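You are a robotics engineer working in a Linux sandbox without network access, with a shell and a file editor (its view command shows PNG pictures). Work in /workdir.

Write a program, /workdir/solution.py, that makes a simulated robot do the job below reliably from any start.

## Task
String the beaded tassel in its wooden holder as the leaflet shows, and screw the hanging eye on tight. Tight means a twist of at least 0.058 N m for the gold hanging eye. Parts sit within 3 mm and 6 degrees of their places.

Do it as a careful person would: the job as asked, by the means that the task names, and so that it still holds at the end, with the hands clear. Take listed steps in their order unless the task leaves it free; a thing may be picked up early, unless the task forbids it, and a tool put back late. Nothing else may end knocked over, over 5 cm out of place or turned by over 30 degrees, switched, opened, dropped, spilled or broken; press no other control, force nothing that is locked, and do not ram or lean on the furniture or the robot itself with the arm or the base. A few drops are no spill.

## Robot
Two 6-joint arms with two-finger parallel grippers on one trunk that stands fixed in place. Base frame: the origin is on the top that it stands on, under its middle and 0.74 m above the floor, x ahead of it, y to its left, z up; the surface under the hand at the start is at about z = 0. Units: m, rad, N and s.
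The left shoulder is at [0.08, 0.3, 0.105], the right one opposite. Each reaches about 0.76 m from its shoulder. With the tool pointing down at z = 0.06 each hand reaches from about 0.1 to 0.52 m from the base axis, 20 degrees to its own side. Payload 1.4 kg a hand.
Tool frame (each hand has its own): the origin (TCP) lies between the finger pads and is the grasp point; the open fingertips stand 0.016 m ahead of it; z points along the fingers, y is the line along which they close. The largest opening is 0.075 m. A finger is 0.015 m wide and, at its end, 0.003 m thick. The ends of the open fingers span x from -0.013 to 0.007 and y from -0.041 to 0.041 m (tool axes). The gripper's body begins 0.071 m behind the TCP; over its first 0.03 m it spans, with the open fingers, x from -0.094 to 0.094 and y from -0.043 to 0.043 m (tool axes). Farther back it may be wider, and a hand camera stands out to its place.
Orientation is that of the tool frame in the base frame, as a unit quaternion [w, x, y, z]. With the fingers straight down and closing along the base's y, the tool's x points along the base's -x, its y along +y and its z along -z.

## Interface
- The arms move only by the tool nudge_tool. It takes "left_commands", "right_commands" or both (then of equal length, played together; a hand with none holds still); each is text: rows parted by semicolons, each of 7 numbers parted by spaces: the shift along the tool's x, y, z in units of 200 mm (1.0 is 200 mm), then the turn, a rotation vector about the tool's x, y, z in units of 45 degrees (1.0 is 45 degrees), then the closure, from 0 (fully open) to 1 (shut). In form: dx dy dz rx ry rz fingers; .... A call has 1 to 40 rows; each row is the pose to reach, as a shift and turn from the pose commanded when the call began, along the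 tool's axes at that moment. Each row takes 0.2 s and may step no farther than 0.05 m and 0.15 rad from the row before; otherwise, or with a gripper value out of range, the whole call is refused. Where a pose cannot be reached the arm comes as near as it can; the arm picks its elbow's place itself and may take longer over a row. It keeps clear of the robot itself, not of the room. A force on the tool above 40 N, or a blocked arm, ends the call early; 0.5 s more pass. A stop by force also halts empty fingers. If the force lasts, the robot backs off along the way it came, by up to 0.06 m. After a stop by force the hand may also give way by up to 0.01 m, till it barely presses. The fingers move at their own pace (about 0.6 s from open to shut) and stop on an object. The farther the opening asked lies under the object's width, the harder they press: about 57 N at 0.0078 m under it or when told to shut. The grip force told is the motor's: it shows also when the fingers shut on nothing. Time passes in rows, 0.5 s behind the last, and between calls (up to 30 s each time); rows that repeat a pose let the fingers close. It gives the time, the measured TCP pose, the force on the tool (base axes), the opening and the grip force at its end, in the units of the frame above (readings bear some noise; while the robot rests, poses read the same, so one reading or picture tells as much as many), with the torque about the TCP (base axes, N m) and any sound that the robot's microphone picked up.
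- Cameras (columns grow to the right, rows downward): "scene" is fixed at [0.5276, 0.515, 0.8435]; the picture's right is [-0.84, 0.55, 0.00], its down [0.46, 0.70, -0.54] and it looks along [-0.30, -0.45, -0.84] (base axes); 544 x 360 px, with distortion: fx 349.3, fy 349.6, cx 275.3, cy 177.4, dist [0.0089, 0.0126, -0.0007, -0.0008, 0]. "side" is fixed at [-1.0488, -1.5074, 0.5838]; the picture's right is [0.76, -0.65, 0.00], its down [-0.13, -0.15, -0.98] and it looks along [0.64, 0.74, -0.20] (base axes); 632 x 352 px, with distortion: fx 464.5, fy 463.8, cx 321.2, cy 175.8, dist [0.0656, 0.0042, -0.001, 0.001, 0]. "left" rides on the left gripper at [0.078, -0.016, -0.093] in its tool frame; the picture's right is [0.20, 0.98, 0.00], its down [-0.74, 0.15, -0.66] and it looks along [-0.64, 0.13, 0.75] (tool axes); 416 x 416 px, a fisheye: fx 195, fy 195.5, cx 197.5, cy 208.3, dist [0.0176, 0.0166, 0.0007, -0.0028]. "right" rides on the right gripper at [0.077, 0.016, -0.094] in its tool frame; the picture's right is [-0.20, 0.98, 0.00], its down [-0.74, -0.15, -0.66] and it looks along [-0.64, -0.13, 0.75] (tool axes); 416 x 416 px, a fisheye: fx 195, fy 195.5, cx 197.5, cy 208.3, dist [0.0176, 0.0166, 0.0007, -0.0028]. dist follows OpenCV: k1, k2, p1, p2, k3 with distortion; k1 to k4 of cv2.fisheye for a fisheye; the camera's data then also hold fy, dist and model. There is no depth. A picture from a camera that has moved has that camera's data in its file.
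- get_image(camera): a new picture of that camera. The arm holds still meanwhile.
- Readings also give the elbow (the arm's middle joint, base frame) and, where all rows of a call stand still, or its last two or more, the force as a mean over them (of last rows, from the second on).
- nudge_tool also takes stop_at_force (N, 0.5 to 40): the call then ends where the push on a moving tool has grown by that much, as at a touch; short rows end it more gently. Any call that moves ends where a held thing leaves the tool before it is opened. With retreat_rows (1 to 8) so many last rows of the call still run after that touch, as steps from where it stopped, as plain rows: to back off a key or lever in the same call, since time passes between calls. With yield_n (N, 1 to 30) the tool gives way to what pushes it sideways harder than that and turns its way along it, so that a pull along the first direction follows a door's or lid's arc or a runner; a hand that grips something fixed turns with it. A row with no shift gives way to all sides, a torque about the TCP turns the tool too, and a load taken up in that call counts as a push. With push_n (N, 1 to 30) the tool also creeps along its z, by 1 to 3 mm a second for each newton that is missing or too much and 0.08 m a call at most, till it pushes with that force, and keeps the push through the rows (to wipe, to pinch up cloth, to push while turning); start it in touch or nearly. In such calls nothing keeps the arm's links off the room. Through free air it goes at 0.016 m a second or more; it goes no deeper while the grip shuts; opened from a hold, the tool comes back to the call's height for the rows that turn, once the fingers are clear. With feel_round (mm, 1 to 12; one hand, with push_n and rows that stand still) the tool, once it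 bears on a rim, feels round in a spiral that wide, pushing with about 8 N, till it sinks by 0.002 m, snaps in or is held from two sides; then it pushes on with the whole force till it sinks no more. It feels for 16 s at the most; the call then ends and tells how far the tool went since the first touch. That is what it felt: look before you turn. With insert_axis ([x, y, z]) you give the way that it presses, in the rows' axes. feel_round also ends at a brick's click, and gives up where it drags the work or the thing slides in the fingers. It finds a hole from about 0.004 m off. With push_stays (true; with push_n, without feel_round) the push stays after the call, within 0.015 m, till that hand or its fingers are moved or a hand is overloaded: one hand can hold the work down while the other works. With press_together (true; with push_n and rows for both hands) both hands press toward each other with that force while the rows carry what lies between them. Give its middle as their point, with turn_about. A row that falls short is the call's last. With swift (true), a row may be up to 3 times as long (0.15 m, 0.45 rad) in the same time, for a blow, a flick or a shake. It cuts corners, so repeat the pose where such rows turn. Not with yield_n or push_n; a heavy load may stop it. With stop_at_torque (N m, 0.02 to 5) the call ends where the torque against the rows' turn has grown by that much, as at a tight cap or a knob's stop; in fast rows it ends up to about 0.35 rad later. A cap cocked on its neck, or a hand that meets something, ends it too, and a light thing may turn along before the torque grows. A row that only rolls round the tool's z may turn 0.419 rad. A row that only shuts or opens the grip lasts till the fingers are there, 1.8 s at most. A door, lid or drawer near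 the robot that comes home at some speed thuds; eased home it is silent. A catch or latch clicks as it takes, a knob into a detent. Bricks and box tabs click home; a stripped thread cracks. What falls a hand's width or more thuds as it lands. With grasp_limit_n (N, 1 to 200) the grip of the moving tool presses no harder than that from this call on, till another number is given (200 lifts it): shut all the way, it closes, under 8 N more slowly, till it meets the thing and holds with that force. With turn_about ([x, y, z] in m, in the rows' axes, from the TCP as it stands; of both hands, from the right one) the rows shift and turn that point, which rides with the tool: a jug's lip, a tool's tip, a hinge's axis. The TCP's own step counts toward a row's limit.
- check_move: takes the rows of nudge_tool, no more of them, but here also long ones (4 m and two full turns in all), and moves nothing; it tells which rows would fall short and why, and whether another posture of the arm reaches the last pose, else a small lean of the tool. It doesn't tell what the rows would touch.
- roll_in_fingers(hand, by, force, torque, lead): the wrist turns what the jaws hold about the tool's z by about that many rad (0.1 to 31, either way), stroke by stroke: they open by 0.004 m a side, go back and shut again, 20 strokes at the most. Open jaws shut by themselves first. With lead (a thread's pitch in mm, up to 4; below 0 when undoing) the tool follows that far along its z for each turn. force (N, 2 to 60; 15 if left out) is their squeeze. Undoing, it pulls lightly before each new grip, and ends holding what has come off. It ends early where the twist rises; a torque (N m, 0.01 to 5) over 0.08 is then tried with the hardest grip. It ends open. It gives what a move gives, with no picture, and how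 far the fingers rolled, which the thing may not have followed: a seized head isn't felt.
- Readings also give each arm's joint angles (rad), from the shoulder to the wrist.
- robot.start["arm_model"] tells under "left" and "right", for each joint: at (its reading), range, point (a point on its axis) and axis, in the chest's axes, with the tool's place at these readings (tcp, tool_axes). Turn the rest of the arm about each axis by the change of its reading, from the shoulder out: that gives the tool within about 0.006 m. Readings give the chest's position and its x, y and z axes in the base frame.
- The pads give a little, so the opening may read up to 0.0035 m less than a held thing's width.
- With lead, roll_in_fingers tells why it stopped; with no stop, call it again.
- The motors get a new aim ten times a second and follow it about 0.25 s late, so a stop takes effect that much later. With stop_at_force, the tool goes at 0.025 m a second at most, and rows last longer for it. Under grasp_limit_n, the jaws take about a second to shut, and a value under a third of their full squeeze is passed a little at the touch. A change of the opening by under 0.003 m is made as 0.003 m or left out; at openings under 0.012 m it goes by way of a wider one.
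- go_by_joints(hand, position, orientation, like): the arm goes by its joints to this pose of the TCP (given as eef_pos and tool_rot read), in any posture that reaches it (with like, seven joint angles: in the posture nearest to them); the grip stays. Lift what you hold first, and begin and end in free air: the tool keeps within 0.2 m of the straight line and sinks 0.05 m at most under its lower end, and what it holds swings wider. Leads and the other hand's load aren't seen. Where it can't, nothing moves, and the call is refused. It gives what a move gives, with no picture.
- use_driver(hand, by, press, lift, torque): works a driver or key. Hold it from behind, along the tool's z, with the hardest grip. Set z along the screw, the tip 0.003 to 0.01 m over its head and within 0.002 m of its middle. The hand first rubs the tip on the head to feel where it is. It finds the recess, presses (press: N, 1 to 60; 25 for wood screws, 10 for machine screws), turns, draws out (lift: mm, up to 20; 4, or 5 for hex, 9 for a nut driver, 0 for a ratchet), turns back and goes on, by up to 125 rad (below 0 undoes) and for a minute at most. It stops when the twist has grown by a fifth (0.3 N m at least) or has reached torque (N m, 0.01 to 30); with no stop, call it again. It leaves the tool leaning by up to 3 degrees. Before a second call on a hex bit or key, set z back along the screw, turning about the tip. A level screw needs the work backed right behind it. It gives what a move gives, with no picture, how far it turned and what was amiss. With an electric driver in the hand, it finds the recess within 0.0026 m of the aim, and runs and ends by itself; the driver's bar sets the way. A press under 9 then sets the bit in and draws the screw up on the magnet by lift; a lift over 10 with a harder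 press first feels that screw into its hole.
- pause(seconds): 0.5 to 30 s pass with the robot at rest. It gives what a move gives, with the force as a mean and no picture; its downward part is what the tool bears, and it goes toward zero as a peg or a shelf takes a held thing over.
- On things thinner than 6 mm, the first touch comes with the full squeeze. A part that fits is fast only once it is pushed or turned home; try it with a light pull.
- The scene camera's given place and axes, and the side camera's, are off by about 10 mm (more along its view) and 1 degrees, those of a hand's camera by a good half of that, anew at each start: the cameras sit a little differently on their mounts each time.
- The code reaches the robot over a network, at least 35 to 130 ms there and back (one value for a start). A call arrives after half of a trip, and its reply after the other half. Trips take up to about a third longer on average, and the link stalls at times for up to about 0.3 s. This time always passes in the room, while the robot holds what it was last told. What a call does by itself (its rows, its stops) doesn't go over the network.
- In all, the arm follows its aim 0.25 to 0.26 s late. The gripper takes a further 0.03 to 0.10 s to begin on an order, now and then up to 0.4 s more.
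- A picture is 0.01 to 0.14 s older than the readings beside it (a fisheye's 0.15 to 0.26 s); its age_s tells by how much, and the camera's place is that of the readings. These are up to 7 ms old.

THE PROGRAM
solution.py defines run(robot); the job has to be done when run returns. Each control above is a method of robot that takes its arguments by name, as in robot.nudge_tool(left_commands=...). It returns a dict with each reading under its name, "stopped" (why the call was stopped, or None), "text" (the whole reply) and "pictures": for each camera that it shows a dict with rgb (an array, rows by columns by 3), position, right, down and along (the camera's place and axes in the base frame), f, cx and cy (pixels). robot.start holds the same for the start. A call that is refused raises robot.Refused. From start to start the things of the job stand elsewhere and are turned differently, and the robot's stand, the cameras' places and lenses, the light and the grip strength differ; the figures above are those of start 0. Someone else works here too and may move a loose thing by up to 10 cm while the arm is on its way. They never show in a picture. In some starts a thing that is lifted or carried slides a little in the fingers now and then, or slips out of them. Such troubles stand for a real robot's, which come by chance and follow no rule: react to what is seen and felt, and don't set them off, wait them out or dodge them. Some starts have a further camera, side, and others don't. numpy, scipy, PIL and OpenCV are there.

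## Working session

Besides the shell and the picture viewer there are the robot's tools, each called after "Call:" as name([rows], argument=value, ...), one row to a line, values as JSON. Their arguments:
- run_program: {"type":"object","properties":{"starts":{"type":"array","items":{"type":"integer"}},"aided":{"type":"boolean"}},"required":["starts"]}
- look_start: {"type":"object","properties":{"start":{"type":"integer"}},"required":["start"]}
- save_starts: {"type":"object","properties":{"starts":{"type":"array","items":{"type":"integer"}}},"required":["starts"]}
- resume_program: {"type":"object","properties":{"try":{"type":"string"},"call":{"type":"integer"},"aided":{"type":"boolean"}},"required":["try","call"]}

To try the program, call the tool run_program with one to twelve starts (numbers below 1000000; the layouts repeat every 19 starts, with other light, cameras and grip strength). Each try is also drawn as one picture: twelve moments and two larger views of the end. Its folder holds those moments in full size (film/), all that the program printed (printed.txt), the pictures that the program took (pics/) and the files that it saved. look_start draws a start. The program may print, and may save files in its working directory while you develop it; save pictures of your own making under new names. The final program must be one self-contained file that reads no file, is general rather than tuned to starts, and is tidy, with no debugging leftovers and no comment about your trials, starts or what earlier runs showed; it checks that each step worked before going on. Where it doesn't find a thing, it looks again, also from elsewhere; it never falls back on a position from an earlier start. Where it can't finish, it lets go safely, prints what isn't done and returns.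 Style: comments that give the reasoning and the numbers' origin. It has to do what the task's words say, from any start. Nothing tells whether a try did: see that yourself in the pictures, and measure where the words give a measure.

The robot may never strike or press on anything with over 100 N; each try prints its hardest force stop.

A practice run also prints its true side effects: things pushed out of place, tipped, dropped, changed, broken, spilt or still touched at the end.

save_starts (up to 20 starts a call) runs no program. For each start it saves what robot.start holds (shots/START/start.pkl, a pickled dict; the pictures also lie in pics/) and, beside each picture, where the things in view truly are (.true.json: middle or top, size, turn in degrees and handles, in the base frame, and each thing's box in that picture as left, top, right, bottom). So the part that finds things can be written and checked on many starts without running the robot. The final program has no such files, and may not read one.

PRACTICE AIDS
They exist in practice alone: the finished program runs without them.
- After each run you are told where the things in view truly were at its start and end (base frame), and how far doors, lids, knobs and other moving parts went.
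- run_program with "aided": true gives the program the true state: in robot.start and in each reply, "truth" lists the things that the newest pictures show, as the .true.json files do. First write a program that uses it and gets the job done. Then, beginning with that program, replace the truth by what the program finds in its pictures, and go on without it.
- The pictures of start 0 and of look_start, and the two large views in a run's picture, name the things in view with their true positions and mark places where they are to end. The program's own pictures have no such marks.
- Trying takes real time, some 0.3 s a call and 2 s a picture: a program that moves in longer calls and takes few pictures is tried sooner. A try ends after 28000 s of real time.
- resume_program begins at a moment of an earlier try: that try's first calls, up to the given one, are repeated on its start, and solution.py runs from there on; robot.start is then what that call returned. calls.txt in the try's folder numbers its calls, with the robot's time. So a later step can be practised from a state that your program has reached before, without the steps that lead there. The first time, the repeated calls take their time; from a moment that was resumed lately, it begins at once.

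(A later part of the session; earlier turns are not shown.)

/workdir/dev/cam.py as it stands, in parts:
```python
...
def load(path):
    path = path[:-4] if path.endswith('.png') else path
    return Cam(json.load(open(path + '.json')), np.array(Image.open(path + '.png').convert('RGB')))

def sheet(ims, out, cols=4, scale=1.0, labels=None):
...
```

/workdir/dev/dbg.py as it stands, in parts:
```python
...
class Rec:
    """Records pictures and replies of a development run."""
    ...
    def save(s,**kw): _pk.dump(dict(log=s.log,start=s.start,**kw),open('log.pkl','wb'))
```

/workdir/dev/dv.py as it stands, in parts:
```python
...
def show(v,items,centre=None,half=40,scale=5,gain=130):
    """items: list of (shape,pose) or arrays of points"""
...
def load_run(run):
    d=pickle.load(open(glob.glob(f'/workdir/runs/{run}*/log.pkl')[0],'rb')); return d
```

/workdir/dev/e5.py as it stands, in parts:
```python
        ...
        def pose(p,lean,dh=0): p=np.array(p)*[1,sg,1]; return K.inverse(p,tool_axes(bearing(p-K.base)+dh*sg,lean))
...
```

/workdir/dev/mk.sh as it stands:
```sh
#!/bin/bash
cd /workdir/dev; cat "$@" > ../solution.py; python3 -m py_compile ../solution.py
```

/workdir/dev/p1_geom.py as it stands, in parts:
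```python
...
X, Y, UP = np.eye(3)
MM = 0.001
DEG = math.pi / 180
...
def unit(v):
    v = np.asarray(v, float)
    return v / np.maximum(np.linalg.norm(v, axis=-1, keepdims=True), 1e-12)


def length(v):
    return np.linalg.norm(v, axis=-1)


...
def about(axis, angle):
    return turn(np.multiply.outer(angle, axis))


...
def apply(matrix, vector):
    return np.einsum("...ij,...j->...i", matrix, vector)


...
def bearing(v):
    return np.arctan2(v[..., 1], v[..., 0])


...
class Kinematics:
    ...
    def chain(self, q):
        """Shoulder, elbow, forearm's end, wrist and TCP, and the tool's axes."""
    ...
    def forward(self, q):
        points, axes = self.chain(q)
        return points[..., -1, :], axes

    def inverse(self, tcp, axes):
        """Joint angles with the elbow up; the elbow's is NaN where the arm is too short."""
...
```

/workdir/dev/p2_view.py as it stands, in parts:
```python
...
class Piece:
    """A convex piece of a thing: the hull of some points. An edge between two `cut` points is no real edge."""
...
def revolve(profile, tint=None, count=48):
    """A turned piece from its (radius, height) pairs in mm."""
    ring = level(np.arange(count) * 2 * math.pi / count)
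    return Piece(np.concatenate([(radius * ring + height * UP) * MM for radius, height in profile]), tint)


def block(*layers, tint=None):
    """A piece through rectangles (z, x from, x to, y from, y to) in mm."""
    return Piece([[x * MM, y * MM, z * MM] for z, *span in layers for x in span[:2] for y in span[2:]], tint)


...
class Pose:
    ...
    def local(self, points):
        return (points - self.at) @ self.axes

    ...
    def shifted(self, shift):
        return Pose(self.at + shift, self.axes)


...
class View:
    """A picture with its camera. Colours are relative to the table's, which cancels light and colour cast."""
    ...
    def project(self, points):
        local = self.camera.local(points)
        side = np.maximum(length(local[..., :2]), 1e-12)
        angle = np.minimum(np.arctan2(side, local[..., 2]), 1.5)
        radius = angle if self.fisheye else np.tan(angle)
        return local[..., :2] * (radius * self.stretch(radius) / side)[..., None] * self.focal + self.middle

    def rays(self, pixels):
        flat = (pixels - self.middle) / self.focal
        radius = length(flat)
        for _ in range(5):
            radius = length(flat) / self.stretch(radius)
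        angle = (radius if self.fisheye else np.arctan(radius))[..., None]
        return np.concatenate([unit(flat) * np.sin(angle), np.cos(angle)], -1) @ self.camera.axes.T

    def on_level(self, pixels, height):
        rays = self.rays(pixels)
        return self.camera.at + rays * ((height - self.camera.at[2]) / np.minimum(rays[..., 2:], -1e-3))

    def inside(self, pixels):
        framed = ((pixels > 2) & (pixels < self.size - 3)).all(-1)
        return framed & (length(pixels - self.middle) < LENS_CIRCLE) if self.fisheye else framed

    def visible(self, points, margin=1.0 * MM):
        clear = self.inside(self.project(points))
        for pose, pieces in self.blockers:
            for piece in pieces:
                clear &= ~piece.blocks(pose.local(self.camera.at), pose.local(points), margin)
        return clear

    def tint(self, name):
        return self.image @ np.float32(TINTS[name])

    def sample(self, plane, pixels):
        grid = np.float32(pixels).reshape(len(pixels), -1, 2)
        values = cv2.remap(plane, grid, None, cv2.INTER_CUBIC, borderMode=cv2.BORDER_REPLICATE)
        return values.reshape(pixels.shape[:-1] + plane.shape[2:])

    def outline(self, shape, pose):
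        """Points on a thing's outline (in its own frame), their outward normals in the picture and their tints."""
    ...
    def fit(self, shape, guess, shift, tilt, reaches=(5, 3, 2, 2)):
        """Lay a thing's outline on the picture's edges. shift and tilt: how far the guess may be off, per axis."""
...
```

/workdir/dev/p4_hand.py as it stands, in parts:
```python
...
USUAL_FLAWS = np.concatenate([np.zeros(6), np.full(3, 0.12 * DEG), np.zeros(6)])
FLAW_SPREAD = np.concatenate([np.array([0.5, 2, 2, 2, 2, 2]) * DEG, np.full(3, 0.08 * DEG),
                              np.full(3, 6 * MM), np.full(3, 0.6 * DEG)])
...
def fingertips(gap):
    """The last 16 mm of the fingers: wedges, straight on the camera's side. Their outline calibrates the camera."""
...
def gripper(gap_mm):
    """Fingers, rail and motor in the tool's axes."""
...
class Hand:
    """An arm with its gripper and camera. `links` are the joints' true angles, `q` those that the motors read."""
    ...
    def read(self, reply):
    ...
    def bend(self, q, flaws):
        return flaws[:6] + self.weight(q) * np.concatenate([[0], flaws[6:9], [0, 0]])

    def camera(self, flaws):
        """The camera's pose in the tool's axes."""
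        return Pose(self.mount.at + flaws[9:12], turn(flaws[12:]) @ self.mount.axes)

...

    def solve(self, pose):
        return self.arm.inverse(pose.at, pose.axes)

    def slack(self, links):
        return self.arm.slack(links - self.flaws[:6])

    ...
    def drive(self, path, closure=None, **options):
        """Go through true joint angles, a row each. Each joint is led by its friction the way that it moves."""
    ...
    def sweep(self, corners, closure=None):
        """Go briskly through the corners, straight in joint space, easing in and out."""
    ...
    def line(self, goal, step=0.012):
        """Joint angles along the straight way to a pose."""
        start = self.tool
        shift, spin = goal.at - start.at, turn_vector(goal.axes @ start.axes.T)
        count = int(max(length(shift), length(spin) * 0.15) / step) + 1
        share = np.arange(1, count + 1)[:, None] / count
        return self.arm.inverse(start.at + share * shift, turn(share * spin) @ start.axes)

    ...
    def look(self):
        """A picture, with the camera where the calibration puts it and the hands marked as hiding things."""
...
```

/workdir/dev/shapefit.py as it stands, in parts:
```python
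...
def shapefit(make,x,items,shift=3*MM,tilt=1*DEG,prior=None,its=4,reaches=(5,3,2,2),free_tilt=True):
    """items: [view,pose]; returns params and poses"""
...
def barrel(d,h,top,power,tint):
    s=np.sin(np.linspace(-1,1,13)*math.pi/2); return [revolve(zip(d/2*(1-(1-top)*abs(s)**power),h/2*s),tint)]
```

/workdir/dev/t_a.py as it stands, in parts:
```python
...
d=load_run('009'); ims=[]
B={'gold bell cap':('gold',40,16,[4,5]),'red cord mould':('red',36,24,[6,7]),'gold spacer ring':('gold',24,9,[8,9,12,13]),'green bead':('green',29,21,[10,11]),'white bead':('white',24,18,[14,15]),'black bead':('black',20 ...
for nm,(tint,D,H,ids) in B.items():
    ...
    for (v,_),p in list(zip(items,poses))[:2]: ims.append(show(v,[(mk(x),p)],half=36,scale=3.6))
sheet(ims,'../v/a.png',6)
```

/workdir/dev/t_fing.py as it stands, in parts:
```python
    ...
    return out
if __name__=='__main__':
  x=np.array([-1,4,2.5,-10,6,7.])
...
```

View /workdir/v/a.png

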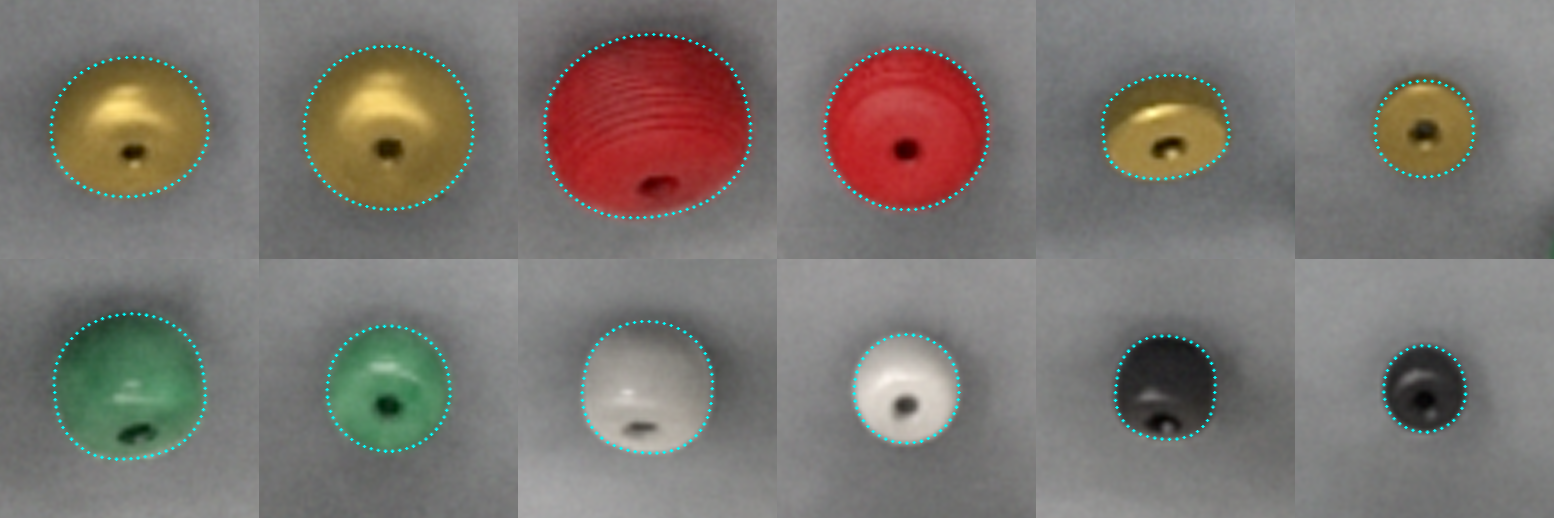

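```bash
cd /workdir/dev; cat > t_b.py <<'E'
from shapefit import *
import types
B={'gold bell cap':('gold',40,16,.85,3),'red cord mould':('red',36,24,.67,3),'gold spacer ring':('gold',24,9,.88,8),'green bead':('green',29,21,.71,3),'white bead':('white',24,18,.75,3),'black bead':('black',20,15,.79,3)}
SH={k:barrel(*v[1:],v[0]) for k,v in B.items()}
d=load_run('009'); rb=types.SimpleNamespace(start=d['start']); H={h:Hand(rb,h) for h in('left','right')}; views=[]
for e in d['log']:
    h=H[e['cam']]; h.read(e['read']); v=View(e['pic']); 
    if h.mount is None: h.mount=h.reading.inverse()@v.camera; f=v.fit(fingertips(h.gap),h.reading,6*MM,0.6*DEG,(14,8,4,2,2)); h.tips=v.camera.local(f.pose(np.array([[0,39,16],[0,-39,16]])*MM)); print(h.name,h.mount.at*1e3,f.support,(h.reading.inverse()@f.pose).at*1e3)
    v.hand,v.q=h,h.q; v.blockers=[(h.reading,gripper(75))]; v.obs=[]; views.append(v)
    for t in d['start']['truth']:
        if t['name'] not in B: continue
        c=np.array(t['centre']); c[2]=B[t['name']][2]/2e3; u=v.project(c).round().astype(int); r=195*B[t['name']][1]/2e3/length(c-v.camera.at)
        if not v.inside(u) or u.min()<25 or r<5: continue
        pl=cv2.GaussianBlur(v.tint(B[t['name']][0]),(0,0),r/2); w=pl[u[1]-24:u[1]+24,u[0]-24:u[0]+24]; k=np.unravel_index(w.argmax(),w.shape); u=np.array([u[0]-24+k[1],u[1]-24+k[0]])
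        f=v.fit(SH[t['name']],Pose(v.camera.at+v.rays(u)*length(c-v.camera.at)),20*MM,1*DEG,(8,5,3,2,2))
        if f.support>0.85 and f.seen>0.9 and length(f.pose.at-c)<0.04: v.obs.append((t['name'],c,v.camera.local(f.pose.at)))
def cam(v,fl): h=v.hand; return Pose(*h.arm.forward(v.q+h.bend(v.q,fl)))@h.camera(fl)
for h in H.values():
    V=[v for v in views if v.hand is h]
    def res(p,det=False):
        fl=USUAL_FLAWS+p*FLAW_SPREAD; out=[]; dd=[]
        for v in V:
            C=cam(v,fl)
            for nm,c,loc in v.obs: x=C.local(c); out.append((unit(x)-unit(loc))*length(x)/0.0007); dd.append((nm,length(x),(length(x)/length(loc)-1)*100))
        if det: return np.array(out)*0.7,dd
        return np.r_[np.ravel(out),p,(h.camera(fl).local(np.array([[0,39,16],[0,-39,16]])*MM)-h.tips).ravel()/0.0004]
    s=least_squares(res,np.zeros(15),loss='cauchy',f_scale=2.5); h.flaws=USUAL_FLAWS+s.x*FLAW_SPREAD; r,dd=res(s.x,True)
    print(h.name,len(r),'mm',np.percentile(length(r),[50,75,90]),h.flaws[:9]/DEG,h.flaws[9:12]*1e3,h.flaws[12:]/DEG)
    print('  depth bias %',{k:[round(x[2],1) for x in dd if x[0]==k and x[1]<0.2] for k in B})
for v in views: v.camera=cam(v,v.hand.flaws); v.blockers=[(v.camera@v.hand.camera(v.hand.flaws).inverse(),gripper(75))]
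def torus(R,r,z):
    a=np.arange(32)*math.pi/16; b=np.arange(8)*math.pi/4
    return Piece(np.array([[(R+r*math.cos(t))*math.cos(s),r*math.sin(t),z+(R+r*math.cos(t))*math.sin(s)] for s in a for t in b])*MM,'gold')
def eye(x): r,h,top,R,z=x; return [revolve([(r-0.6,-h/2),(r,-h/2+0.6),(r,h/2-1.5),(top,h/2)],'gold'),torus(R,1.7,z)]
def holder(x): a,b,t,r,h=x; return [block((0,-a,a,-b,b),(t,-a,a,-b,b),tint='wood'),revolve([(r,t),(r,h-1),(r-1,h)],'wood')]
if __name__=='__main__':
    ims=[]
    print('holder'); items=[[v,Pose(np.array([.306,.027,0]))] for v in views if v.visible(np.array([[.306,.027,0.02]]))[0] and length(v.camera.at-[.306,.027,0])<0.28]; print(len(items))
    x,ps=shapefit(holder,[35,50,6,26,42],items,1*MM,0.3*DEG); print(np.mean([p.at for p in ps],0)*1e3)
    ims+=[show(v,[(holder(x),p)],half=80,scale=2) for (v,_),p in list(zip(items,ps))[-2:]]
    print('eye'); ax=about(UP,207*DEG)@np.array([[0,0,1],[1,0,0],[0,1,0.]]); best=[]
    for k in range(4):
        ax=about(UP,(117+90*k)*DEG)@np.array([[0,0,1],[1,0,0],[0,1,0.]]); P=Pose(np.array([.21,.034,.009])-ax[:,2]*0.009,ax); f=views[19].fit(eye([9,14,7.5,8.3,15]),P,2*MM,3*DEG); best.append((f.support,k,P)); 
    print([b[:2] for b in best]); P=max(best,key=lambda b:b[0])[2]; items=[[views[18],P],[views[19],P]]
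    x,ps=shapefit(eye,[9,14,7.5,8.3,15],items,1*MM,3*DEG); print([(p.at*1e3,p.axes[2]) for p in ps])
    ims+=[show(v,[(eye(x),p)],centre=p([0,0,.009]),half=32,scale=5) for (v,_),p in zip(items,ps)]
    v=views[2]; c=np.array([.459,.392,0]); side=unit(np.cross(c-v.camera.at,UP)); g=np.mgrid[0:840,0:320]; 
    for v in views[2:4]:
        P=c+(g[1,...,None]-160)*0.25e-3*side+(820-g[0,...,None])*0.25e-3*UP; im=(np.clip(v.sample(v.image,v.project(P))*0.6,0,1)**0.8*255).astype(np.uint8)
        for z in range(0,205,10): cv2.line(im,(0,820-z*4),(20,820-z*4),(255,255,0)); cv2.putText(im,str(z),(22,824-z*4),0,0.35,(255,255,0))
        for r in range(-20,21,5): cv2.line(im,(160+r*4,830),(160+r*4,840),(255,255,0))
        ims.append(im)
    top=np.vstack([np.hstack(ims[:2]),np.hstack(ims[2:4]),np.zeros((200,640,3),np.uint8)]); Image.fromarray(np.hstack([top]+ims[4:])).save('../v/a.png')
E
python3 t_b.py
```

```text
left [ 78.23 -17.32 -93.01] 1.0 [ 2.28 -2.69 -3.2 ]
right [ 76.12  16.29 -93.11] 0.9705882352941176 [ 6.12 -2.7  -3.27]
left 31 mm [1.23 1.69 2.34] [ 1.02 -0.62 -0.81 -0.85  1.51  0.23  0.12  0.1   0.13] [-1.83  0.86  3.62] [-0.94 -0.25  0.04]
  depth bias % {'gold bell cap': [], 'red cord mould': [], 'gold spacer ring': [np.float64(-5.4), np.float64(-6.1), np.float64(-5.8), np.float64(-4.6)], 'green bead': [], 'white bead': [np.float64(-2.7)], 'black bead': [np.float64(-9.7), np.float64(-6.4), np.float64(-11.1), np.float64(-6.3)]}
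right 22 mm [1.13 1.74 1.93] [-0.76  0.16 -0.6   0.84 -0.17  4.46 -0.02  0.15  0.16] [-7.37  1.17  2.05] [-0.87  0.56  0.21]
  depth bias % {'gold bell cap': [np.float64(-3.4), np.float64(-3.5), np.float64(-3.7)], 'red cord mould': [np.float64(3.1), np.float64(1.6), np.float64(1.4), np.float64(1.8)], 'gold spacer ring': [np.float64(-8.0), np.float64(-1.3), np.float64(-4.2), np.float64(-0.2), np.float64(-5.6)], 'green bead': [np.float64(-4.8), np.float64(-5.2), np.float64(-4.4), np.float64(-4.6)], 'white bead': [], 'black bead': []}
holder
11
  x [34.96 50.83  4.28 25.63 41.72] +- [0.1  0.12 0.18 0.08 0.14] mad px 0.40
[306.72  27.83   0.41]
eye
[(np.float64(0.24528301886792453), 0), (np.float64(0.48214285714285715), 1), (np.float64(0.2222222222222222), 2), (np.float64(0.7857142857142857), 3)]
  x [ 9.32 12.35  8.65  8.36 14.24] +- [0.06 0.29 0.27 0.14 0.18] mad px 0.13
[(array([204.77,  30.44,   9.41]), array([-0.16,  0.99, -0.02])), (array([203.63,  32.4 ,   9.06]), array([-0.04,  1.  ,  0.01]))]
```

View /workdir/v/a.png

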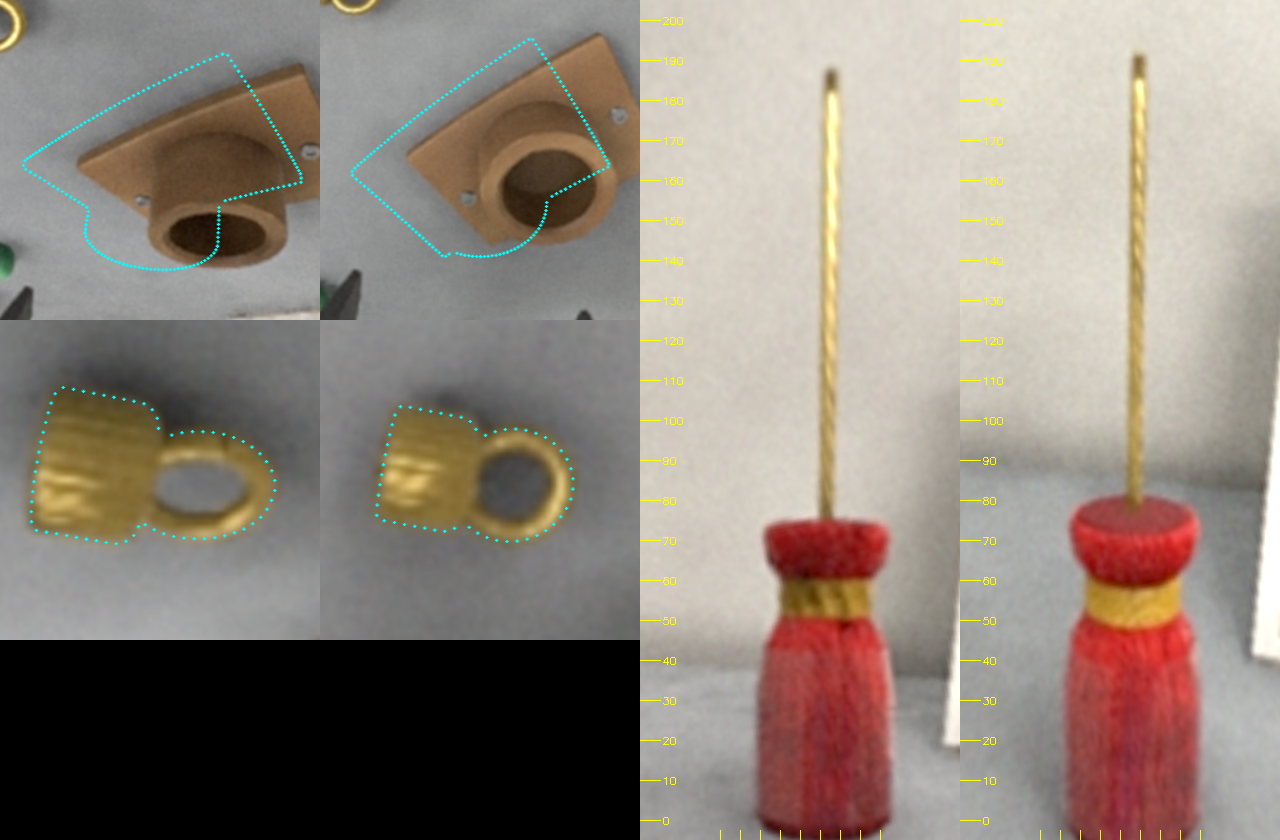

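```bash
cd /workdir/dev; cat > p3_things.py <<'E'
# ---------------------------------------------------------------- the parts

@dataclass(eq=False)
class Kind:
    """A sort of part. Its z is the axis of the finished tassel, and its origin lies `height` above the table."""
    name: str
    tint: str
    radius: float
    height: float
    shape: list
    balls: list  # (x, y, z, radius) in mm: what the arms keep away from


def bead(name, tint, diameter, height, top, power=3):
    """A barrel whose ends have `top` times its diameter."""
    along = np.sin(np.linspace(-1, 1, 13) * math.pi / 2)
    profile = zip(diameter / 2 * (1 - (1 - top) * abs(along) ** power), height / 2 * along)
    return Kind(name, tint, diameter / 2 * MM, height / 2 * MM, [revolve(profile, tint)], [(0, 0, 0, diameter / 2)])


def hoop(radius, wire, height):
    """An upright ring in the x-z plane."""
    tube = revolve([(radius + wire * math.cos(a), wire * math.sin(a)) for a in np.arange(8) * math.pi / 4], count=32)
    return Piece(tube.points[:, [0, 2, 1]] + height * MM * UP, "gold")


CAP = bead("gold bell cap", "gold", 38.8, 16, 0.85)
MOULD = bead("red cord mould", "red", 36.4, 24, 0.67)
SPACER = bead("gold spacer ring", "gold", 23, 9, 0.88, power=8)
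GREEN = bead("green bead", "green", 27.8, 21, 0.71)
WHITE = bead("white bead", "white", 23.2, 18, 0.75)
BLACK = bead("black bead", "black", 19, 15, 0.79)
BEADS = [CAP, MOULD, SPACER, GREEN, SPACER, WHITE, BLACK]  # the leaflet's steps 3 to 9

EYE = Kind("gold hanging eye", "gold", 9.3 * MM, 9.3 * MM,
           [revolve([(8.7, -6.2), (9.3, -5.6), (9.3, 4.7), (8.6, 6.2)], "gold"), hoop(8.4, 1.7, 14.2)],
           [(0, 0, 0, 11), (0, 0, 14, 10)])
ROD_TIP = 158 * MM  # above the skirt's origin
ROD = revolve([(2, 39), (2, 158)], "gold", count=16)
SKIRT = Kind("red tassel skirt", "red", 18 * MM, 40 * MM,
             [revolve([(17, -40), (17.5, -36), (17, -10), (15.5, 5), (12, 14)], "red"),
              revolve([(11.7, 14), (11.7, 24)]),
              revolve([(11.7, 24), (15, 28), (16, 34), (15, 39)], "red"), ROD],
             [(0, 0, z, 20) for z in (-25, 0, 25)] + [(0, 0, z, 5) for z in range(48, 160, 10)])
HOLDER = Kind("wooden holder", "wood", 26 * MM, 15 * MM,
              [block((-15, -35, 35, -50, 50), (-10, -35, 35, -50, 50), tint="wood"),
               revolve([(26, -10), (26, 25), (25, 26)], "wood")],
              [(0, 0, 8, 32)] + [(x, y, -25, 22) for x in (-20, 20) for y in (-35, 0, 35)])
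KINDS = [HOLDER, SKIRT, CAP, MOULD, SPACER, GREEN, WHITE, BLACK, EYE]


E
python3 - <<'E'
s=open('/workdir/dev/p4_hand.py').read()
s=s.replace('''    def solve(self, pose):''','''    def balls(self, links):
        """The arm, the camera and its stalk, and what is held, as balls: their centres and their radii."""
        points, axes = self.arm.chain(links)
        riding = [(88, 18 * self.arm.side, -100, 20), (55, 12 * self.arm.side, -105, 9), (25, 0, -112, 9)]
        riding = np.array(riding, float) * MM
        if self.load:
            held = np.array(self.load.kind.balls) * MM
            riding = np.vstack([riding, np.column_stack([self.load.pose(held[:, :3]), held[:, 3]])])
        share = np.linspace(0, 1, 6)[1:, None]
        arm = [points[..., k:k + 1, :] * (1 - share) + points[..., k + 1:k + 2, :] * share for k in (1, 0)]
        centres = [points[..., -1:, :] + riding[:, :3] @ np.swapaxes(axes, -1, -2), points[..., 3:4, :]] + arm
        return np.concatenate(centres, -2), np.concatenate([riding[:, 3], np.full(11, 42 * MM)])

    def solve(self, pose):''')
open('/workdir/dev/p4_hand.py','w').write(s)
E
cat > t_survey.py <<'E'
from dv import *
import types
st=pickle.load(open('../shots/0/start.pkl','rb')); rb=types.SimpleNamespace(start=st); H=Hand(rb,'left'); v=View(st['pictures']['left']); mount=H.reading.inverse()@v.camera
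G=np.mgrid[0.04:0.56:0.02,-0.5:0.51:0.02].reshape(2,-1).T; G=np.c_[G,np.full(len(G),0.01)]; nx,ny=26,51
ok=(np.minimum(length(G[:,:2]-[.06,.3]),length(G[:,:2]-[.06,-.3]))>0.09)&(length(G[:,:2])>0.07)&(np.minimum(length(G[:,:2]-[.06,.3]),length(G[:,:2]-[.06,-.3]))<0.52)
rng=np.random.default_rng(0); C=[]
pts=np.concatenate([p.points for p in gripper(75)])
while len(C)<2500:
    q=np.array([rng.integers(-4,10)*10,rng.integers(-8,2)*5,rng.integers(10,20)*5,80,90+rng.integers(-1,2)*15,rng.integers(-2,3)*50])*DEG
    P=Pose(*H.arm.forward(q)); W=np.vstack([P(pts),P(mount.at)-0.02*UP])
    if W[:,2].min()<0.245 or W[:,0].max()>0.42 or W[:,1].min()<0.02 or length(W[:,:2]).min()<0.09 or length(P(mount.at)[:2]-[.06,.3])<0.1 or H.arm.slack(q)<0.1: continue
    v.camera=P@mount; v.blockers=[(P,gripper(75))]; d=length(G-v.camera.at); px=v.project(G)
    vis=v.visible(G,0.005)&(length(px-v.middle)<205)&(px.min(1)>14)&(px.max(1)<402)
    C.append((q,vis*np.clip((0.55-d)/0.17,0,1)))
S=np.array([c[1] for c in C]); mir=lambda s:s.reshape(-1,nx,ny)[:,:,::-1].reshape(s.shape); S2=S+mir(S)
f=lambda t:((np.minimum(t,1)*2+np.minimum(t,2)+0.3*np.minimum(t,3))*ok).sum(-1)
for n in (5,6):
    sel=[0]*n
    for it in range(4):
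        for k in range(n):
            rest=sum(S2[j] for i,j in enumerate(sel) if i!=k and (it or i<k)); sel[k]=int(f(rest+S2).argmax())
    tot=S2[sel].sum(0); print(n,(tot[ok]>=0.8).mean(),(tot[ok]>=1.6).mean())
    for j in sorted(sel,key=lambda j:C[j][0][0]): print('  ',C[j][0]/DEG,H.arm.forward(C[j][0])[0])
print('\n'.join(''.join(str(min(9,int(t+0.3))) if o else ' ' for t,o in zip(r,oo)) for r,oo in list(zip(tot.reshape(nx,ny),ok.reshape(nx,ny)))[::-2]))
E
time python3 t_survey.py
```

```text
5 0.9816819317235637 0.8942547876769359
   [-30. -15.  85.  80.  90.  50.] [0.3  0.4  0.28]
   [-20. -15.  85.  80.  75.  50.] [0.32 0.31 0.29]
   [  20.  -10.   85.   80.  105. -100.] [0.37 0.28 0.29]
   [ 20.  -5.  80.  80.  75. 100.] [0.33 0.11 0.29]
   [ 50. -20.  90.  80.  75.  50.] [0.15 0.08 0.28]
6 0.9900083263946711 0.958368026644463
   [-30. -15.  85.  80.  90.  50.] [0.3  0.4  0.28]
   [-20. -15.  85.  80. 105. 100.] [0.33 0.4  0.29]
   [-20. -15.  85.  80.  75.  50.] [0.32 0.31 0.29]
   [-10. -15.  90.  80.  75. 100.] [0.34 0.26 0.28]
   [ 10. -10.  85.  80.  75. 100.] [0.34 0.16 0.29]
   [ 50. -25.  95.  80.  90. 100.] [0.18 0.08 0.28]
 1112222222111122222           2222211112222222111 
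122222233232222222222222   222222222222232332222221
223333344432222222332223333322233222222234443333322
233334444432333333333333333333333333333234444433332
223344444454333334433334444433334433333454444443322
333344444454333444433444444444334444333454444443333
333344444322323343444444444444444343323223444443333
333333333323322323344444444444443323223323333333333
232233333223322223334444444444433322223322333332232
222223332222322233333444444444333332223222233322222
22222221     2222333334443444333332222     12222222
122222         222333333333333333222         222221
111100         222223322   223322222         001111
real	0m8.195s
user	0m7.519s
sys	0m0.437s
```

```bash
cd /workdir/dev; cat > p5_scene.py <<'E'
# ---------------------------------------------------------------- what stands where

TIP_POINTS = np.array([[0, 39, 16], [0, -39, 16]]) * MM  # of the open fingers
LYING = np.array([[0.0, 0, 1], [1, 0, 0], [0, 1, 0]])  # a part's axis along the base's x


@dataclass(eq=False)
class Sighting:
    view: View
    kind: Kind
    pose: Pose  # in the camera's axes, so that it gains from every later calibration
    worth: float

    def on_table(self):
        """The pose where the line of sight meets the part's height: better than its apparent size tells."""
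        pose, eye = self.view.camera @ self.pose, self.view.camera.at
        return Pose(eye + (pose.at - eye) * (self.kind.height - eye[2]) / (pose.at[2] - eye[2]), pose.axes)


@dataclass(eq=False)
class Thing:
    kind: Kind
    pose: Pose
    sightings: list = field(default_factory=list)
    gone: bool = False  # taken or moved: its old place still serves the calibration

    @property
    def worth(self):
        return sum(sighting.worth for sighting in self.sightings)


def colour_masks(view):
    image = cv2.GaussianBlur(view.image, (0, 0), 0.7)
    light = image.mean(-1)
    warm, yellow = ((image[..., k] - image[..., k + 1]) / (3 * light + 0.15) for k in (0, 1))
    grey = (abs(warm) < 0.06) & (abs(yellow) < 0.06)
    # Each bound lies about halfway between that colour's values and the nearest other's.
    return {"gold": (yellow > 0.09) & (warm > 0) & (warm < 0.75 * yellow), "red": warm > 0.25,
            "green": (warm < -0.08) & (yellow > 0.06), "white": grey & (light > 1.25), "black": grey & (light < 0.5),
            "wood": (yellow > 0.05) & (warm > 0.8 * yellow) & (warm < 0.25), "table": grey & (abs(light - 0.9) < 0.4)}


def on_bench(at):
    return -0.05 < at[0] < 0.62 and -0.45 < at[1] < 0.62


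def recognise(view, masks, kind, centre, area):
    """Try one kind of part on a blob of its colour."""
    at = view.on_level(centre, kind.height)
    distance = length(at - view.camera.at)
    if not on_bench(at) or distance > 0.6:
        return None
    if kind is EYE:
        guesses = [Pose(at, about(UP, yaw) @ LYING) for yaw in np.arange(8) * math.pi / 4]
        guesses = [guess.shifted(-5 * MM * guess.axes[:, 2]) for guess in guesses]
    else:
        guesses = [Pose(at, about(UP, yaw)) for yaw in (np.arange(4) * math.pi / 4 if kind is HOLDER else [0.0])]
    body = guesses[0](np.concatenate([piece.points for piece in kind.shape if piece.tint == kind.tint]))
    full = cv2.contourArea(cv2.convexHull(np.float32(view.project(body))))
    if not (0.2 if kind is WHITE else 0.35) < area / max(full, 1) < 1.6:  # a white bead's shady side is grey
        return None
    reach = float(np.clip(round(0.25 * math.sqrt(full)), 3, 12))
    tilt = np.array([1.5, 1.5, 20 if len(guesses) > 1 else 1.5]) * DEG
    best = None
    for guess in guesses:
        fit = view.fit(kind.shape, guess, 0.08 * distance, tilt, (reach, (reach + 2) // 2, 2, 2))
        # By its apparent size it has to be about as far off as the table is.
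        score = fit.support - 1.5 * abs(math.log(length(fit.pose.at - view.camera.at) / distance))
        if fit.seen > 0.6 and score > 0.55 and (best is None or score > best[0]):
            best = score, fit
    if best is None:
        return None
    score, fit = best
    # A real part has table round it; its likeness on the leaflet has paper.
    points, normals, tints = view.outline(kind.shape, fit.pose)
    points, normals = fit.pose(points[tints == kind.tint]), normals[tints == kind.tint]
    around = (view.project(points) + 3.5 * normals)[view.visible(points, 4 * MM)]
    if len(around) < 6 or view.sample(np.float32(masks["table"]), around).mean() < 0.4:
        return None
    worth = (score - 0.5) * 2 * fit.seen * min(1, math.sqrt(full) / 25)
    return Sighting(view, kind, view.camera.inverse() @ fit.pose, worth)


def detect(view, kinds):
    """The parts that stand on the table in a picture."""
    masks, found = colour_masks(view), []
    for tint in sorted({kind.tint for kind in kinds}):
        _, _, stats, centres = cv2.connectedComponentsWithStats(np.uint8(masks[tint]))
        for area, centre in zip(stats[1:, cv2.CC_STAT_AREA], centres[1:]):
            if area > 20 and view.visible(view.on_level(centre[None], 10 * MM))[0]:
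                tries = [recognise(view, masks, kind, centre, area) for kind in kinds if kind.tint == tint]
                found += sorted(filter(None, tries), key=lambda sighting: sighting.worth)[-1:]
    return found


class Scene:
    """The map of the table. The same sightings calibrate the arms, whose readings are some degrees off."""

    def __init__(self, hands):
        self.hands, self.views, self.things, self.tips = hands, [], [], {}
        self.kinds = list(KINDS)  # those that may still stand on the table
        self.leaflet = None

    def find_fingertips(self, view):
        hand = view.hand
        tool, view.blockers = view.camera @ hand.camera(hand.flaws).inverse(), view.blockers[1:]
        fit = view.fit(fingertips(hand.gap), tool, 6 * MM, 0.6 * DEG, (14, 8, 4, 2, 2))
        view.blockers.insert(0, (fit.pose, gripper(round(hand.gap / MM))))
        if fit.support > 0.7:
            self.tips.setdefault(hand, []).append(view.camera.local(fit.pose(TIP_POINTS)))

    def note(self, view, gate=12 * MM):
        """Enter what a picture shows, and return those things."""
        self.views.append(view)
        return [self.enter(sighting, gate) for sighting in detect(view, self.kinds)]

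    def enter(self, sighting, gate):
        pose = sighting.on_table()
        gate += 0.02 * length(sighting.pose.at)
        same = [thing for thing in self.standing(sighting.kind) if length(thing.pose.at - pose.at) < gate]
        if not same:
            same = [Thing(sighting.kind, pose)]
            self.things.append(same[0])
        same[0].sightings.append(sighting)
        return same[0]

    def regroup(self, gate):
        sightings = [sighting for thing in self.things for sighting in thing.sightings]
        self.things = []
        for sighting in sorted(sightings, key=lambda sighting: -sighting.worth):
            self.enter(sighting, gate)

    def standing(self, kind):
        """What may be parts of this kind, the surest first."""
        return sorted((thing for thing in self.things if thing.kind is kind and not thing.gone),
                      key=lambda thing: -thing.worth)

    def cameras(self, hand, views, flaws):
        q, play = np.array([view.q for view in views]), np.array([view.play for view in views])
        tcp, axes = hand.arm.forward(q - play + hand.bend(q, flaws))
        mount = hand.camera(flaws)
        return tcp + axes @ mount.at, axes @ mount.axes

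    def calibrate(self, rounds=2):
        """Adjust both arms' flaws and the things' places till all lines of sight agree."""
        things = [thing for thing in self.things if len(thing.sightings) > 1]
        count = 30 + 2 * len(things)
        for _ in range(rounds):
            knowledge, pull = np.eye(count), np.zeros(count)  # in units of FLAW_SPREAD, and of m for the places
            for number, hand in enumerate(self.hands):
                own = slice(15 * number, 15 * number + 15)
                pull[own] = (USUAL_FLAWS - hand.flaws) / FLAW_SPREAD
                rates, misses = self.misses(hand, things, own, count)
                weight = np.repeat(1 / (1 + (misses ** 2).sum(1) / 6), 3)
                knowledge += rates.T * weight @ rates
                pull -= rates.T * weight @ misses.ravel()
            step = np.linalg.solve(knowledge, pull)
            for hand, change in zip(self.hands, step[:30].reshape(2, 15)):
                hand.flaws = hand.flaws + change * FLAW_SPREAD
            for thing, change in zip(things, step[30:].reshape(-1, 2)):
                thing.pose = thing.pose.shifted([*change, 0])
        for hand in self.hands:
            views = [view for view in self.views if view.hand is hand]
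            for view, at, axes in zip(views, *self.cameras(hand, views, hand.flaws)) if views else ():
                view.camera = Pose(at, axes)

    def misses(self, hand, things, own, count):
        """By how many standard deviations one hand's sightings miss their things, and the derivatives of that."""
        pairs = [(k, sighting) for k, thing in enumerate(things) for sighting in thing.sightings
                 if sighting.view.hand is hand]
        tips = np.median(self.tips[hand], axis=0)
        which = np.array([k for k, _ in pairs], int)
        places = np.array([thing.pose.at for thing in things]).reshape(-1, 3)[which]
        seen = np.array([sighting.pose.at for _, sighting in pairs]).reshape(-1, 3)
        distance, sight = length(seen)[:, None], unit(seen)
        across = np.hypot(0.5 * MM, 0.002 * distance)  # the gears' play, and 0.4 px

        def miss(flaws, shift):
            fingers = (hand.camera(flaws).local(TIP_POINTS) - tips) / (0.3 * MM)
            if not pairs:
                return fingers
            at, axes = self.cameras(hand, [sighting.view for _, sighting in pairs], flaws)
            local = apply(np.swapaxes(axes, 1, 2), places + shift - at)
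            size = np.log(length(local)[:, None] / distance) / 0.08  # the apparent size tells little
            return np.vstack([(unit(local) - sight) * distance / across + sight * size, fingers])

        base = miss(hand.flaws, 0)
        rates = np.zeros(base.shape + (count,))
        rates[..., own] = np.stack([miss(hand.flaws + 1e-3 * step, 0) - base for step in np.diag(FLAW_SPREAD)], -1) / 1e-3
        for axis, step in enumerate((X, Y)):
            rates[np.arange(len(pairs)), :, 30 + 2 * which + axis] = (miss(hand.flaws, 1e-5 * step) - base)[:-2] / 1e-5
        return rates.reshape(-1, count), base

    def find_leaflet(self):
        """Find the 0.42 m long foot of the bright card on a plan of the table, and put a wedge there."""
        cell = 5 * MM
        plan = np.stack(np.meshgrid(np.arange(0.2, 0.9, cell), np.arange(-0.7, 0.8, cell), [0.0], indexing="ij"), -1)
        spots = plan.reshape(-1, 3)
        total, count = np.zeros(len(spots)), np.full(len(spots), 0.5)
        for view in self.views:
            clear = view.visible(spots)
            light = view.sample(view.image.min(-1), view.project(plan[:, :, 0])).ravel()
            total += clear * np.clip(light - 1, 0, 0.4)
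            count += clear
        bright = np.float32(total / count).reshape(plan.shape[:2])
        best = -1.0, None
        for yaw in np.arange(-40, 41, 2) * DEG:
            behind, along, _ = np.moveaxis(np.insert(np.mgrid[-50:51, -50:51].transpose(1, 2, 0), 2, 0, -1) * cell
                                           @ about(UP, yaw), -1, 0)
            near = (abs(behind) < 0.02) & (abs(along) < 0.21)
            match = cv2.filter2D(bright, -1, np.float32(near * np.sign(behind)) / near.sum())
            if match.max() > best[0]:
                best = match.max(), Pose(spots[match.argmax()], about(UP, yaw))
        self.leaflet = Piece(best[1](block((0, 0, 190, -215, 215), (265, 70, 190, -215, 215)).points))
        return best


E
cat >> dbg.py <<'E'
_look=Hand.look
def _logged_look(self):
    v=_look(self); e=self.robot.log[-1]; e.update(q=self.q,play=self.play,gap=self.gap,oq=self.other.q,oplay=self.other.play,ogap=self.other.gap,flaws=self.flaws,oflaws=self.other.flaws,mount=(self.mount.at,self.mount.axes)); v.n=self.robot.n; return v
Hand.look=_logged_look
def report(robot,scene):
    T=robot.start.get('truth') or []
    for th in scene.things:
        if th.gone: continue
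        c=[t for t in T if t['name']==th.kind.name]; off=th.pose([0,0,0.0095]) if th.kind is EYE else th.pose.at
        print('  %-17s n=%d w=%.1f'%(th.kind.name,len(th.sightings),th.worth),th.pose.at[:2]*1e3,min(((off-t['centre'])[:2]*1e3 for t in c),key=length) if c else '')
E
cat > e7.py <<'E'
SURVEY=np.array([[-30,-15,85,80,90,50],[-10,-15,85,80,105,-40],[20,-10,85,80,105,-100],[40,-20,90,80,90,0],[50,-20,90,80,75,50],[20,-5,80,80,75,100]])*DEG
PARK=np.array([-10,-20,85,75,90,0])*DEG
def run(robot):
    robot=Rec(robot); L,R=Hand(robot,'left'),Hand(robot,'right'); L.other,R.other=R,L
    try:
        for H in (L,R):
            s=H.tool; H.drive([H.solve(Pose(s.at+dz*UP,about(-Y,max(0,dz-0.02)*4.0)@s.axes)) for dz in np.arange(1,8)*0.02]); H.sweep([PARK])
        for H in (L,R):
            for q in SURVEY: H.sweep([q]); H.look()
            H.sweep([PARK])
    finally: robot.save()
E
./mk.sh p1_geom.py p2_view.py p3_things.py p4_hand.py p5_scene.py dbg.py e7.py
```

```text
(no output)
```

Call:
run_program(starts=[0,10,12], aided=true)

```text
start 0: the program ran to its end; ended at 74 s after 30 calls; force stops 0; side effects: none; picture: runs/010_start0/film.png
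truly, at the start (base frame, m): red tassel skirt middle [0.459, 0.392, 0.099], turned 91.0 degrees; gold bell cap middle [0.211, -0.203, 0.008], turned -31.0 degrees; red cord mould middle [0.362, -0.237, 0.012], turned 18.0 degrees; gold spacer ring middle [0.289, -0.17, 0.005], turned 154.0 degrees; green bead middle [0.315, -0.117, 0.011], turned 65.0 degrees; gold spacer ring middle [0.381, 0.145, 0.005], turned -40.0 degrees; white bead middle [0.269, 0.218, 0.009], turned -179.0 degrees; black bead middle [0.388, 0.2, 0.008], turned 169.0 degrees; gold hanging eye middle [0.21, 0.034, 0.009], turned 117.0 degrees; beaded tassel leaflet middle [0.624, 0.159, 0.133], turned -92.0 degrees
truly, at the end (base frame, m): red tassel skirt middle [0.459, 0.392, 0.099], turned 91.0 degrees; gold bell cap middle [0.211, -0.203, 0.008], turned -31.0 degrees; red cord mould middle [0.362, -0.237, 0.012], turned 18.0 degrees; gold spacer ring middle [0.289, -0.17, 0.005], turned 154.0 degrees; green bead middle [0.315, -0.117, 0.011], turned 65.0 degrees; gold spacer ring middle [0.381, 0.145, 0.005], turned -40.0 degrees; white bead middle [0.269, 0.218, 0.009], turned -179.0 degrees; black bead middle [0.388, 0.2, 0.008], turned 169.0 degrees; gold hanging eye middle [0.21, 0.034, 0.009], turned 117.0 degrees; beaded tassel leaflet middle [0.624, 0.159, 0.133], turned -92.0 degrees

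start 10: the program ran to its end; ended at 74 s after 30 calls; force stops 0; side effects: none; picture: runs/010_start10/film.png
truly, at the start (base frame, m): red tassel skirt middle [0.08, -0.023, 0.099], turned 85.0 degrees; gold bell cap middle [0.399, -0.024, 0.008], turned -17.0 degrees; red cord mould middle [0.336, -0.236, 0.012], turned 163.0 degrees; gold spacer ring middle [0.199, -0.197, 0.005], turned 86.0 degrees; green bead middle [0.297, 0.221, 0.011], turned 159.0 degrees; gold spacer ring middle [0.276, 0.155, 0.005], turned -41.0 degrees; white bead middle [0.197, -0.125, 0.009], turned 27.0 degrees; black bead middle [0.41, 0.316, 0.008], turned 159.0 degrees; gold hanging eye middle [0.488, -0.274, 0.009], turned 83.0 degrees; beaded tassel leaflet middle [0.635, -0.107, 0.133], turned -88.0 degrees
truly, at the end (base frame, m): red tassel skirt middle [0.08, -0.023, 0.099], turned 85.0 degrees; gold bell cap middle [0.399, -0.024, 0.008], turned -17.0 degrees; red cord mould middle [0.336, -0.236, 0.012], turned 163.0 degrees; gold spacer ring middle [0.199, -0.197, 0.005], turned 86.0 degrees; green bead middle [0.297, 0.221, 0.011], turned 159.0 degrees; gold spacer ring middle [0.276, 0.155, 0.005], turned -41.0 degrees; white bead middle [0.197, -0.125, 0.009], turned 27.0 degrees; black bead middle [0.41, 0.316, 0.008], turned 159.0 degrees; gold hanging eye middle [0.488, -0.274, 0.009], turned 83.0 degrees

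start 12: the program ran to its end; ended at 74 s after 30 calls; force stops 0; side effects: none; picture: runs/010_start12/film.png
truly, at the start (base frame, m): red tassel skirt middle [0.368, 0.339, 0.099], turned -4.0 degrees; gold bell cap middle [0.329, 0.186, 0.008], turned -153.0 degrees; red cord mould middle [0.259, -0.297, 0.012], turned 35.0 degrees; gold spacer ring middle [0.133, 0.136, 0.005], turned -42.0 degrees; green bead middle [0.355, -0.097, 0.011], turned 61.0 degrees; gold spacer ring middle [0.239, 0.155, 0.005], turned 128.0 degrees; white bead middle [0.382, -0.007, 0.009], turned 63.0 degrees; black bead middle [0.172, 0.273, 0.008], turned 156.0 degrees; gold hanging eye middle [0.289, -0.17, 0.009], turned -99.0 degrees; beaded tassel leaflet middle [0.581, -0.011, 0.133], turned -71.0 degrees
truly, at the end (base frame, m): red tassel skirt middle [0.368, 0.339, 0.099], turned -4.0 degrees; gold bell cap middle [0.329, 0.186, 0.008], turned -153.0 degrees; red cord mould middle [0.259, -0.297, 0.012], turned 35.0 degrees; gold spacer ring middle [0.133, 0.136, 0.005], turned -42.0 degrees; green bead middle [0.355, -0.097, 0.011], turned 61.0 degrees; gold spacer ring middle [0.239, 0.155, 0.005], turned 128.0 degrees; white bead middle [0.382, -0.007, 0.009], turned 63.0 degrees; black bead middle [0.172, 0.273, 0.008], turned 156.0 degrees; gold hanging eye middle [0.289, -0.17, 0.009], turned -99.0 degrees
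```

```bash
cd /workdir/dev; cat >> dv.py <<'E'
import types,time
def replay(run,nominal=True):
    """hands and views of a logged run"""
    d=load_run(run); rb=types.SimpleNamespace(start=d['start']); H={h:Hand(rb,h) for h in('left','right')}; H['left'].other,H['right'].other=H['right'],H['left']; views=[]
    for e in d['log']:
        h=H[e['cam']]; o=h.other; h.q,h.play,h.gap,o.q,o.play,o.gap=(e[k] for k in('q','play','gap','oq','oplay','ogap')); h.mount=Pose(*e['mount'])
        if not nominal: h.flaws,o.flaws=e['flaws'],e['oflaws']
        rb.get_image=lambda camera:{'pictures':{camera:e['pic']}}; v=h.look(); v.e=e; v.n=e['n']; v.tool=h.tool; views.append(v)
    return d,list(H.values()),views
def report(T,scene):
    for th in scene.things:
        if th.gone: continue
        c=[t for t in T if t['name']==th.kind.name]; off=th.pose([0,0,0.009]) if th.kind is EYE else th.pose.at
        e=min(((off-t['centre'])[:2]*1e3 for t in c),key=length) if c else th.pose.at[:2]*1e3
        print('  %s n%d w%.1f %s'%(th.kind.name.split()[-1 if 'bead' not in th.kind.name else 0],len(th.sightings),th.worth,np.round(e,1)),end=';')
    print()
E
cat > t_a.py <<'E'
from dv import *
ims=[]
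for run in sys.argv[1:]:
    d,hands,views=replay(run); S=Scene(hands); t=time.time()
    for v in views: S.find_fingertips(v); S.note(v,40*MM)
    print(run,'detect',round(time.time()-t,1),[len(x) for x in S.tips.values()],[np.std(x,0).max()*1e3 for x in S.tips.values()]); t=time.time()
    for g in (25,12): S.calibrate(4); S.regroup(g*MM)
    S.calibrate(); print('ba',round(time.time()-t,1)); t=time.time(); report(d['start']['truth'],S)
    for h in hands: print('  ',h.flaws[:9]/DEG,h.flaws[9:12]*1e3,h.flaws[12:]/DEG)
    m,P=S.find_leaflet(); print('  leaflet',round(m,2),P([0.096,0,0]),bearing(P.axes[:,0])/DEG-90,[(t['centre'],t['yaw']) for t in d['start']['truth'] if 'leaf' in t['name']],round(time.time()-t,1))
    if not ims:
      for v in views:
        it=[(s.kind.shape,v.camera@s.pose) for th in S.things for s in th.sightings if s.view is v]+[(gripper(75),v.blockers[0][0])]
        v.blockers=[]; ims.append(show(v,it,centre=[208,160],half=208,scale=0.95)[45:330])
sheet(ims,'../v/a.png',4)
E
python3 t_a.py 010_start0 010_start10 010_start12
```

```text
010_start0 detect 2.7 [6, 6] [np.float64(0.10818143770700361), np.float64(0.061505173955189694)]
ba 0.1
  holder n8 w6.8 [316.4  49.4];  cap n5 w2.9 [-5.3  1.9];  skirt n4 w2.1 [ 7.8 -3.3];  mould n6 w3.1 [-7.7 -1.2];  eye n6 w2.6 [0.1 2.2];  green n7 w2.5 [-4.6 -1.2];  white n6 w1.5 [ 3.7 -0.2];  ring n6 w2.0 [-4.6 -0.5];  mould n1 w0.4 [164.  619.3];  ring n9 w2.5 [ 1.  -2.1];  mould n1 w0.3 [134.1 679.7];  black n8 w2.1 [ 1.4 -2.7];  holder n1 w0.3 [573.   54.2];  mould n1 w0.1 [182.4 665. ];  black n1 w0.1 [-377.3 -144.5];  mould n2 w0.1 [103.2 624.2];
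   [ 1.5   0.37 -1.52 -0.98  2.23 -0.1   0.13  0.1   0.11] [-2.13  1.3   3.5 ] [ 0.15 -0.42 -0.09]
   [-0.66  0.07 -0.46  1.85 -0.66  5.55 -0.    0.09  0.12] [-7.15  0.51  3.5 ] [-0.39  0.03 -0.2 ]
  leaflet 0.08 [0.63 0.15 0.  ] -94.0 [([0.624, 0.159, 0.133], -92.0)] 1.5
010_start10 detect 3.0 [6, 6] [np.float64(0.13149376899048953), np.float64(0.0754684654480117)]
ba 0.1
  holder n8 w6.4 [318.4  -4.9];  mould n8 w4.0 [-1.4 -4.9];  green n6 w2.5 [ 4.6 -4.9];  cap n9 w3.5 [-0.7 -5.6];  white n4 w1.2 [ 1.  -4.3];  ring n6 w2.0 [ 4.2 -3.7];  black n6 w2.0 [ 4.7 -6.5];  ring n6 w2.0 [-0.7 -3.8];  eye n6 w1.7 [-0.9 -7. ];  skirt n2 w0.6 [4.  2.3];  mould n1 w0.3 [-275.9  216.1];  holder n1 w0.2 [ 597.4 -202.8];
   [ 0.59 -0.45 -0.36 -1.66 -1.82 -0.59  0.02  0.09  0.1 ] [-1.66 -3.64  3.65] [-0.09 -1.17  0.2 ]
   [ 0.38 -0.44 -0.28 -0.02  1.92 -0.76 -0.02  0.08  0.11] [-0.06  2.    6.23] [-0.06 -0.83 -0.51]
  leaflet 0.06 [ 0.64 -0.12  0.  ] -88.0 [([0.635, -0.107, 0.133], -88.0)] 1.6
010_start12 detect 3.4 [6, 6] [np.float64(0.19427109385993502), np.float64(0.16547786399672282)]
ba 0.1
  holder n8 w6.4 [318.1  45.8];  mould n7 w3.9 [-5.8 -4. ];  skirt n6 w3.4 [ 7.3 -5.1];  cap n5 w1.6 [ 2.4 -3.3];  ring n6 w2.0 [ 3.2 -2. ];  eye n6 w1.9 [ 0.5 -4. ];  ring n5 w1.7 [1.8 0.3];  green n8 w2.6 [-1.9 -6.5];  black n5 w1.3 [ 4.5 -0.6];  white n7 w1.4 [ 0.4 -6.5];  eye n2 w0.4 [ 45.  350.5];  mould n1 w0.1 [180.6 676.5];
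   [ 0.95 -0.3  -1.33 -1.16  1.6   2.65  0.14  0.11  0.12] [ 2.51 -1.56  1.76] [ 0.39 -0.1   0.15]
   [-0.74  0.52 -1.34  2.01  1.2   2.42  0.02  0.09  0.12] [-2.83 -3.71  1.31] [-0.39 -0.21  0.01]
  leaflet 0.08 [ 0.58 -0.02  0.  ] -72.0 [([0.581, -0.011, 0.133], -71.0)] 1.7
```

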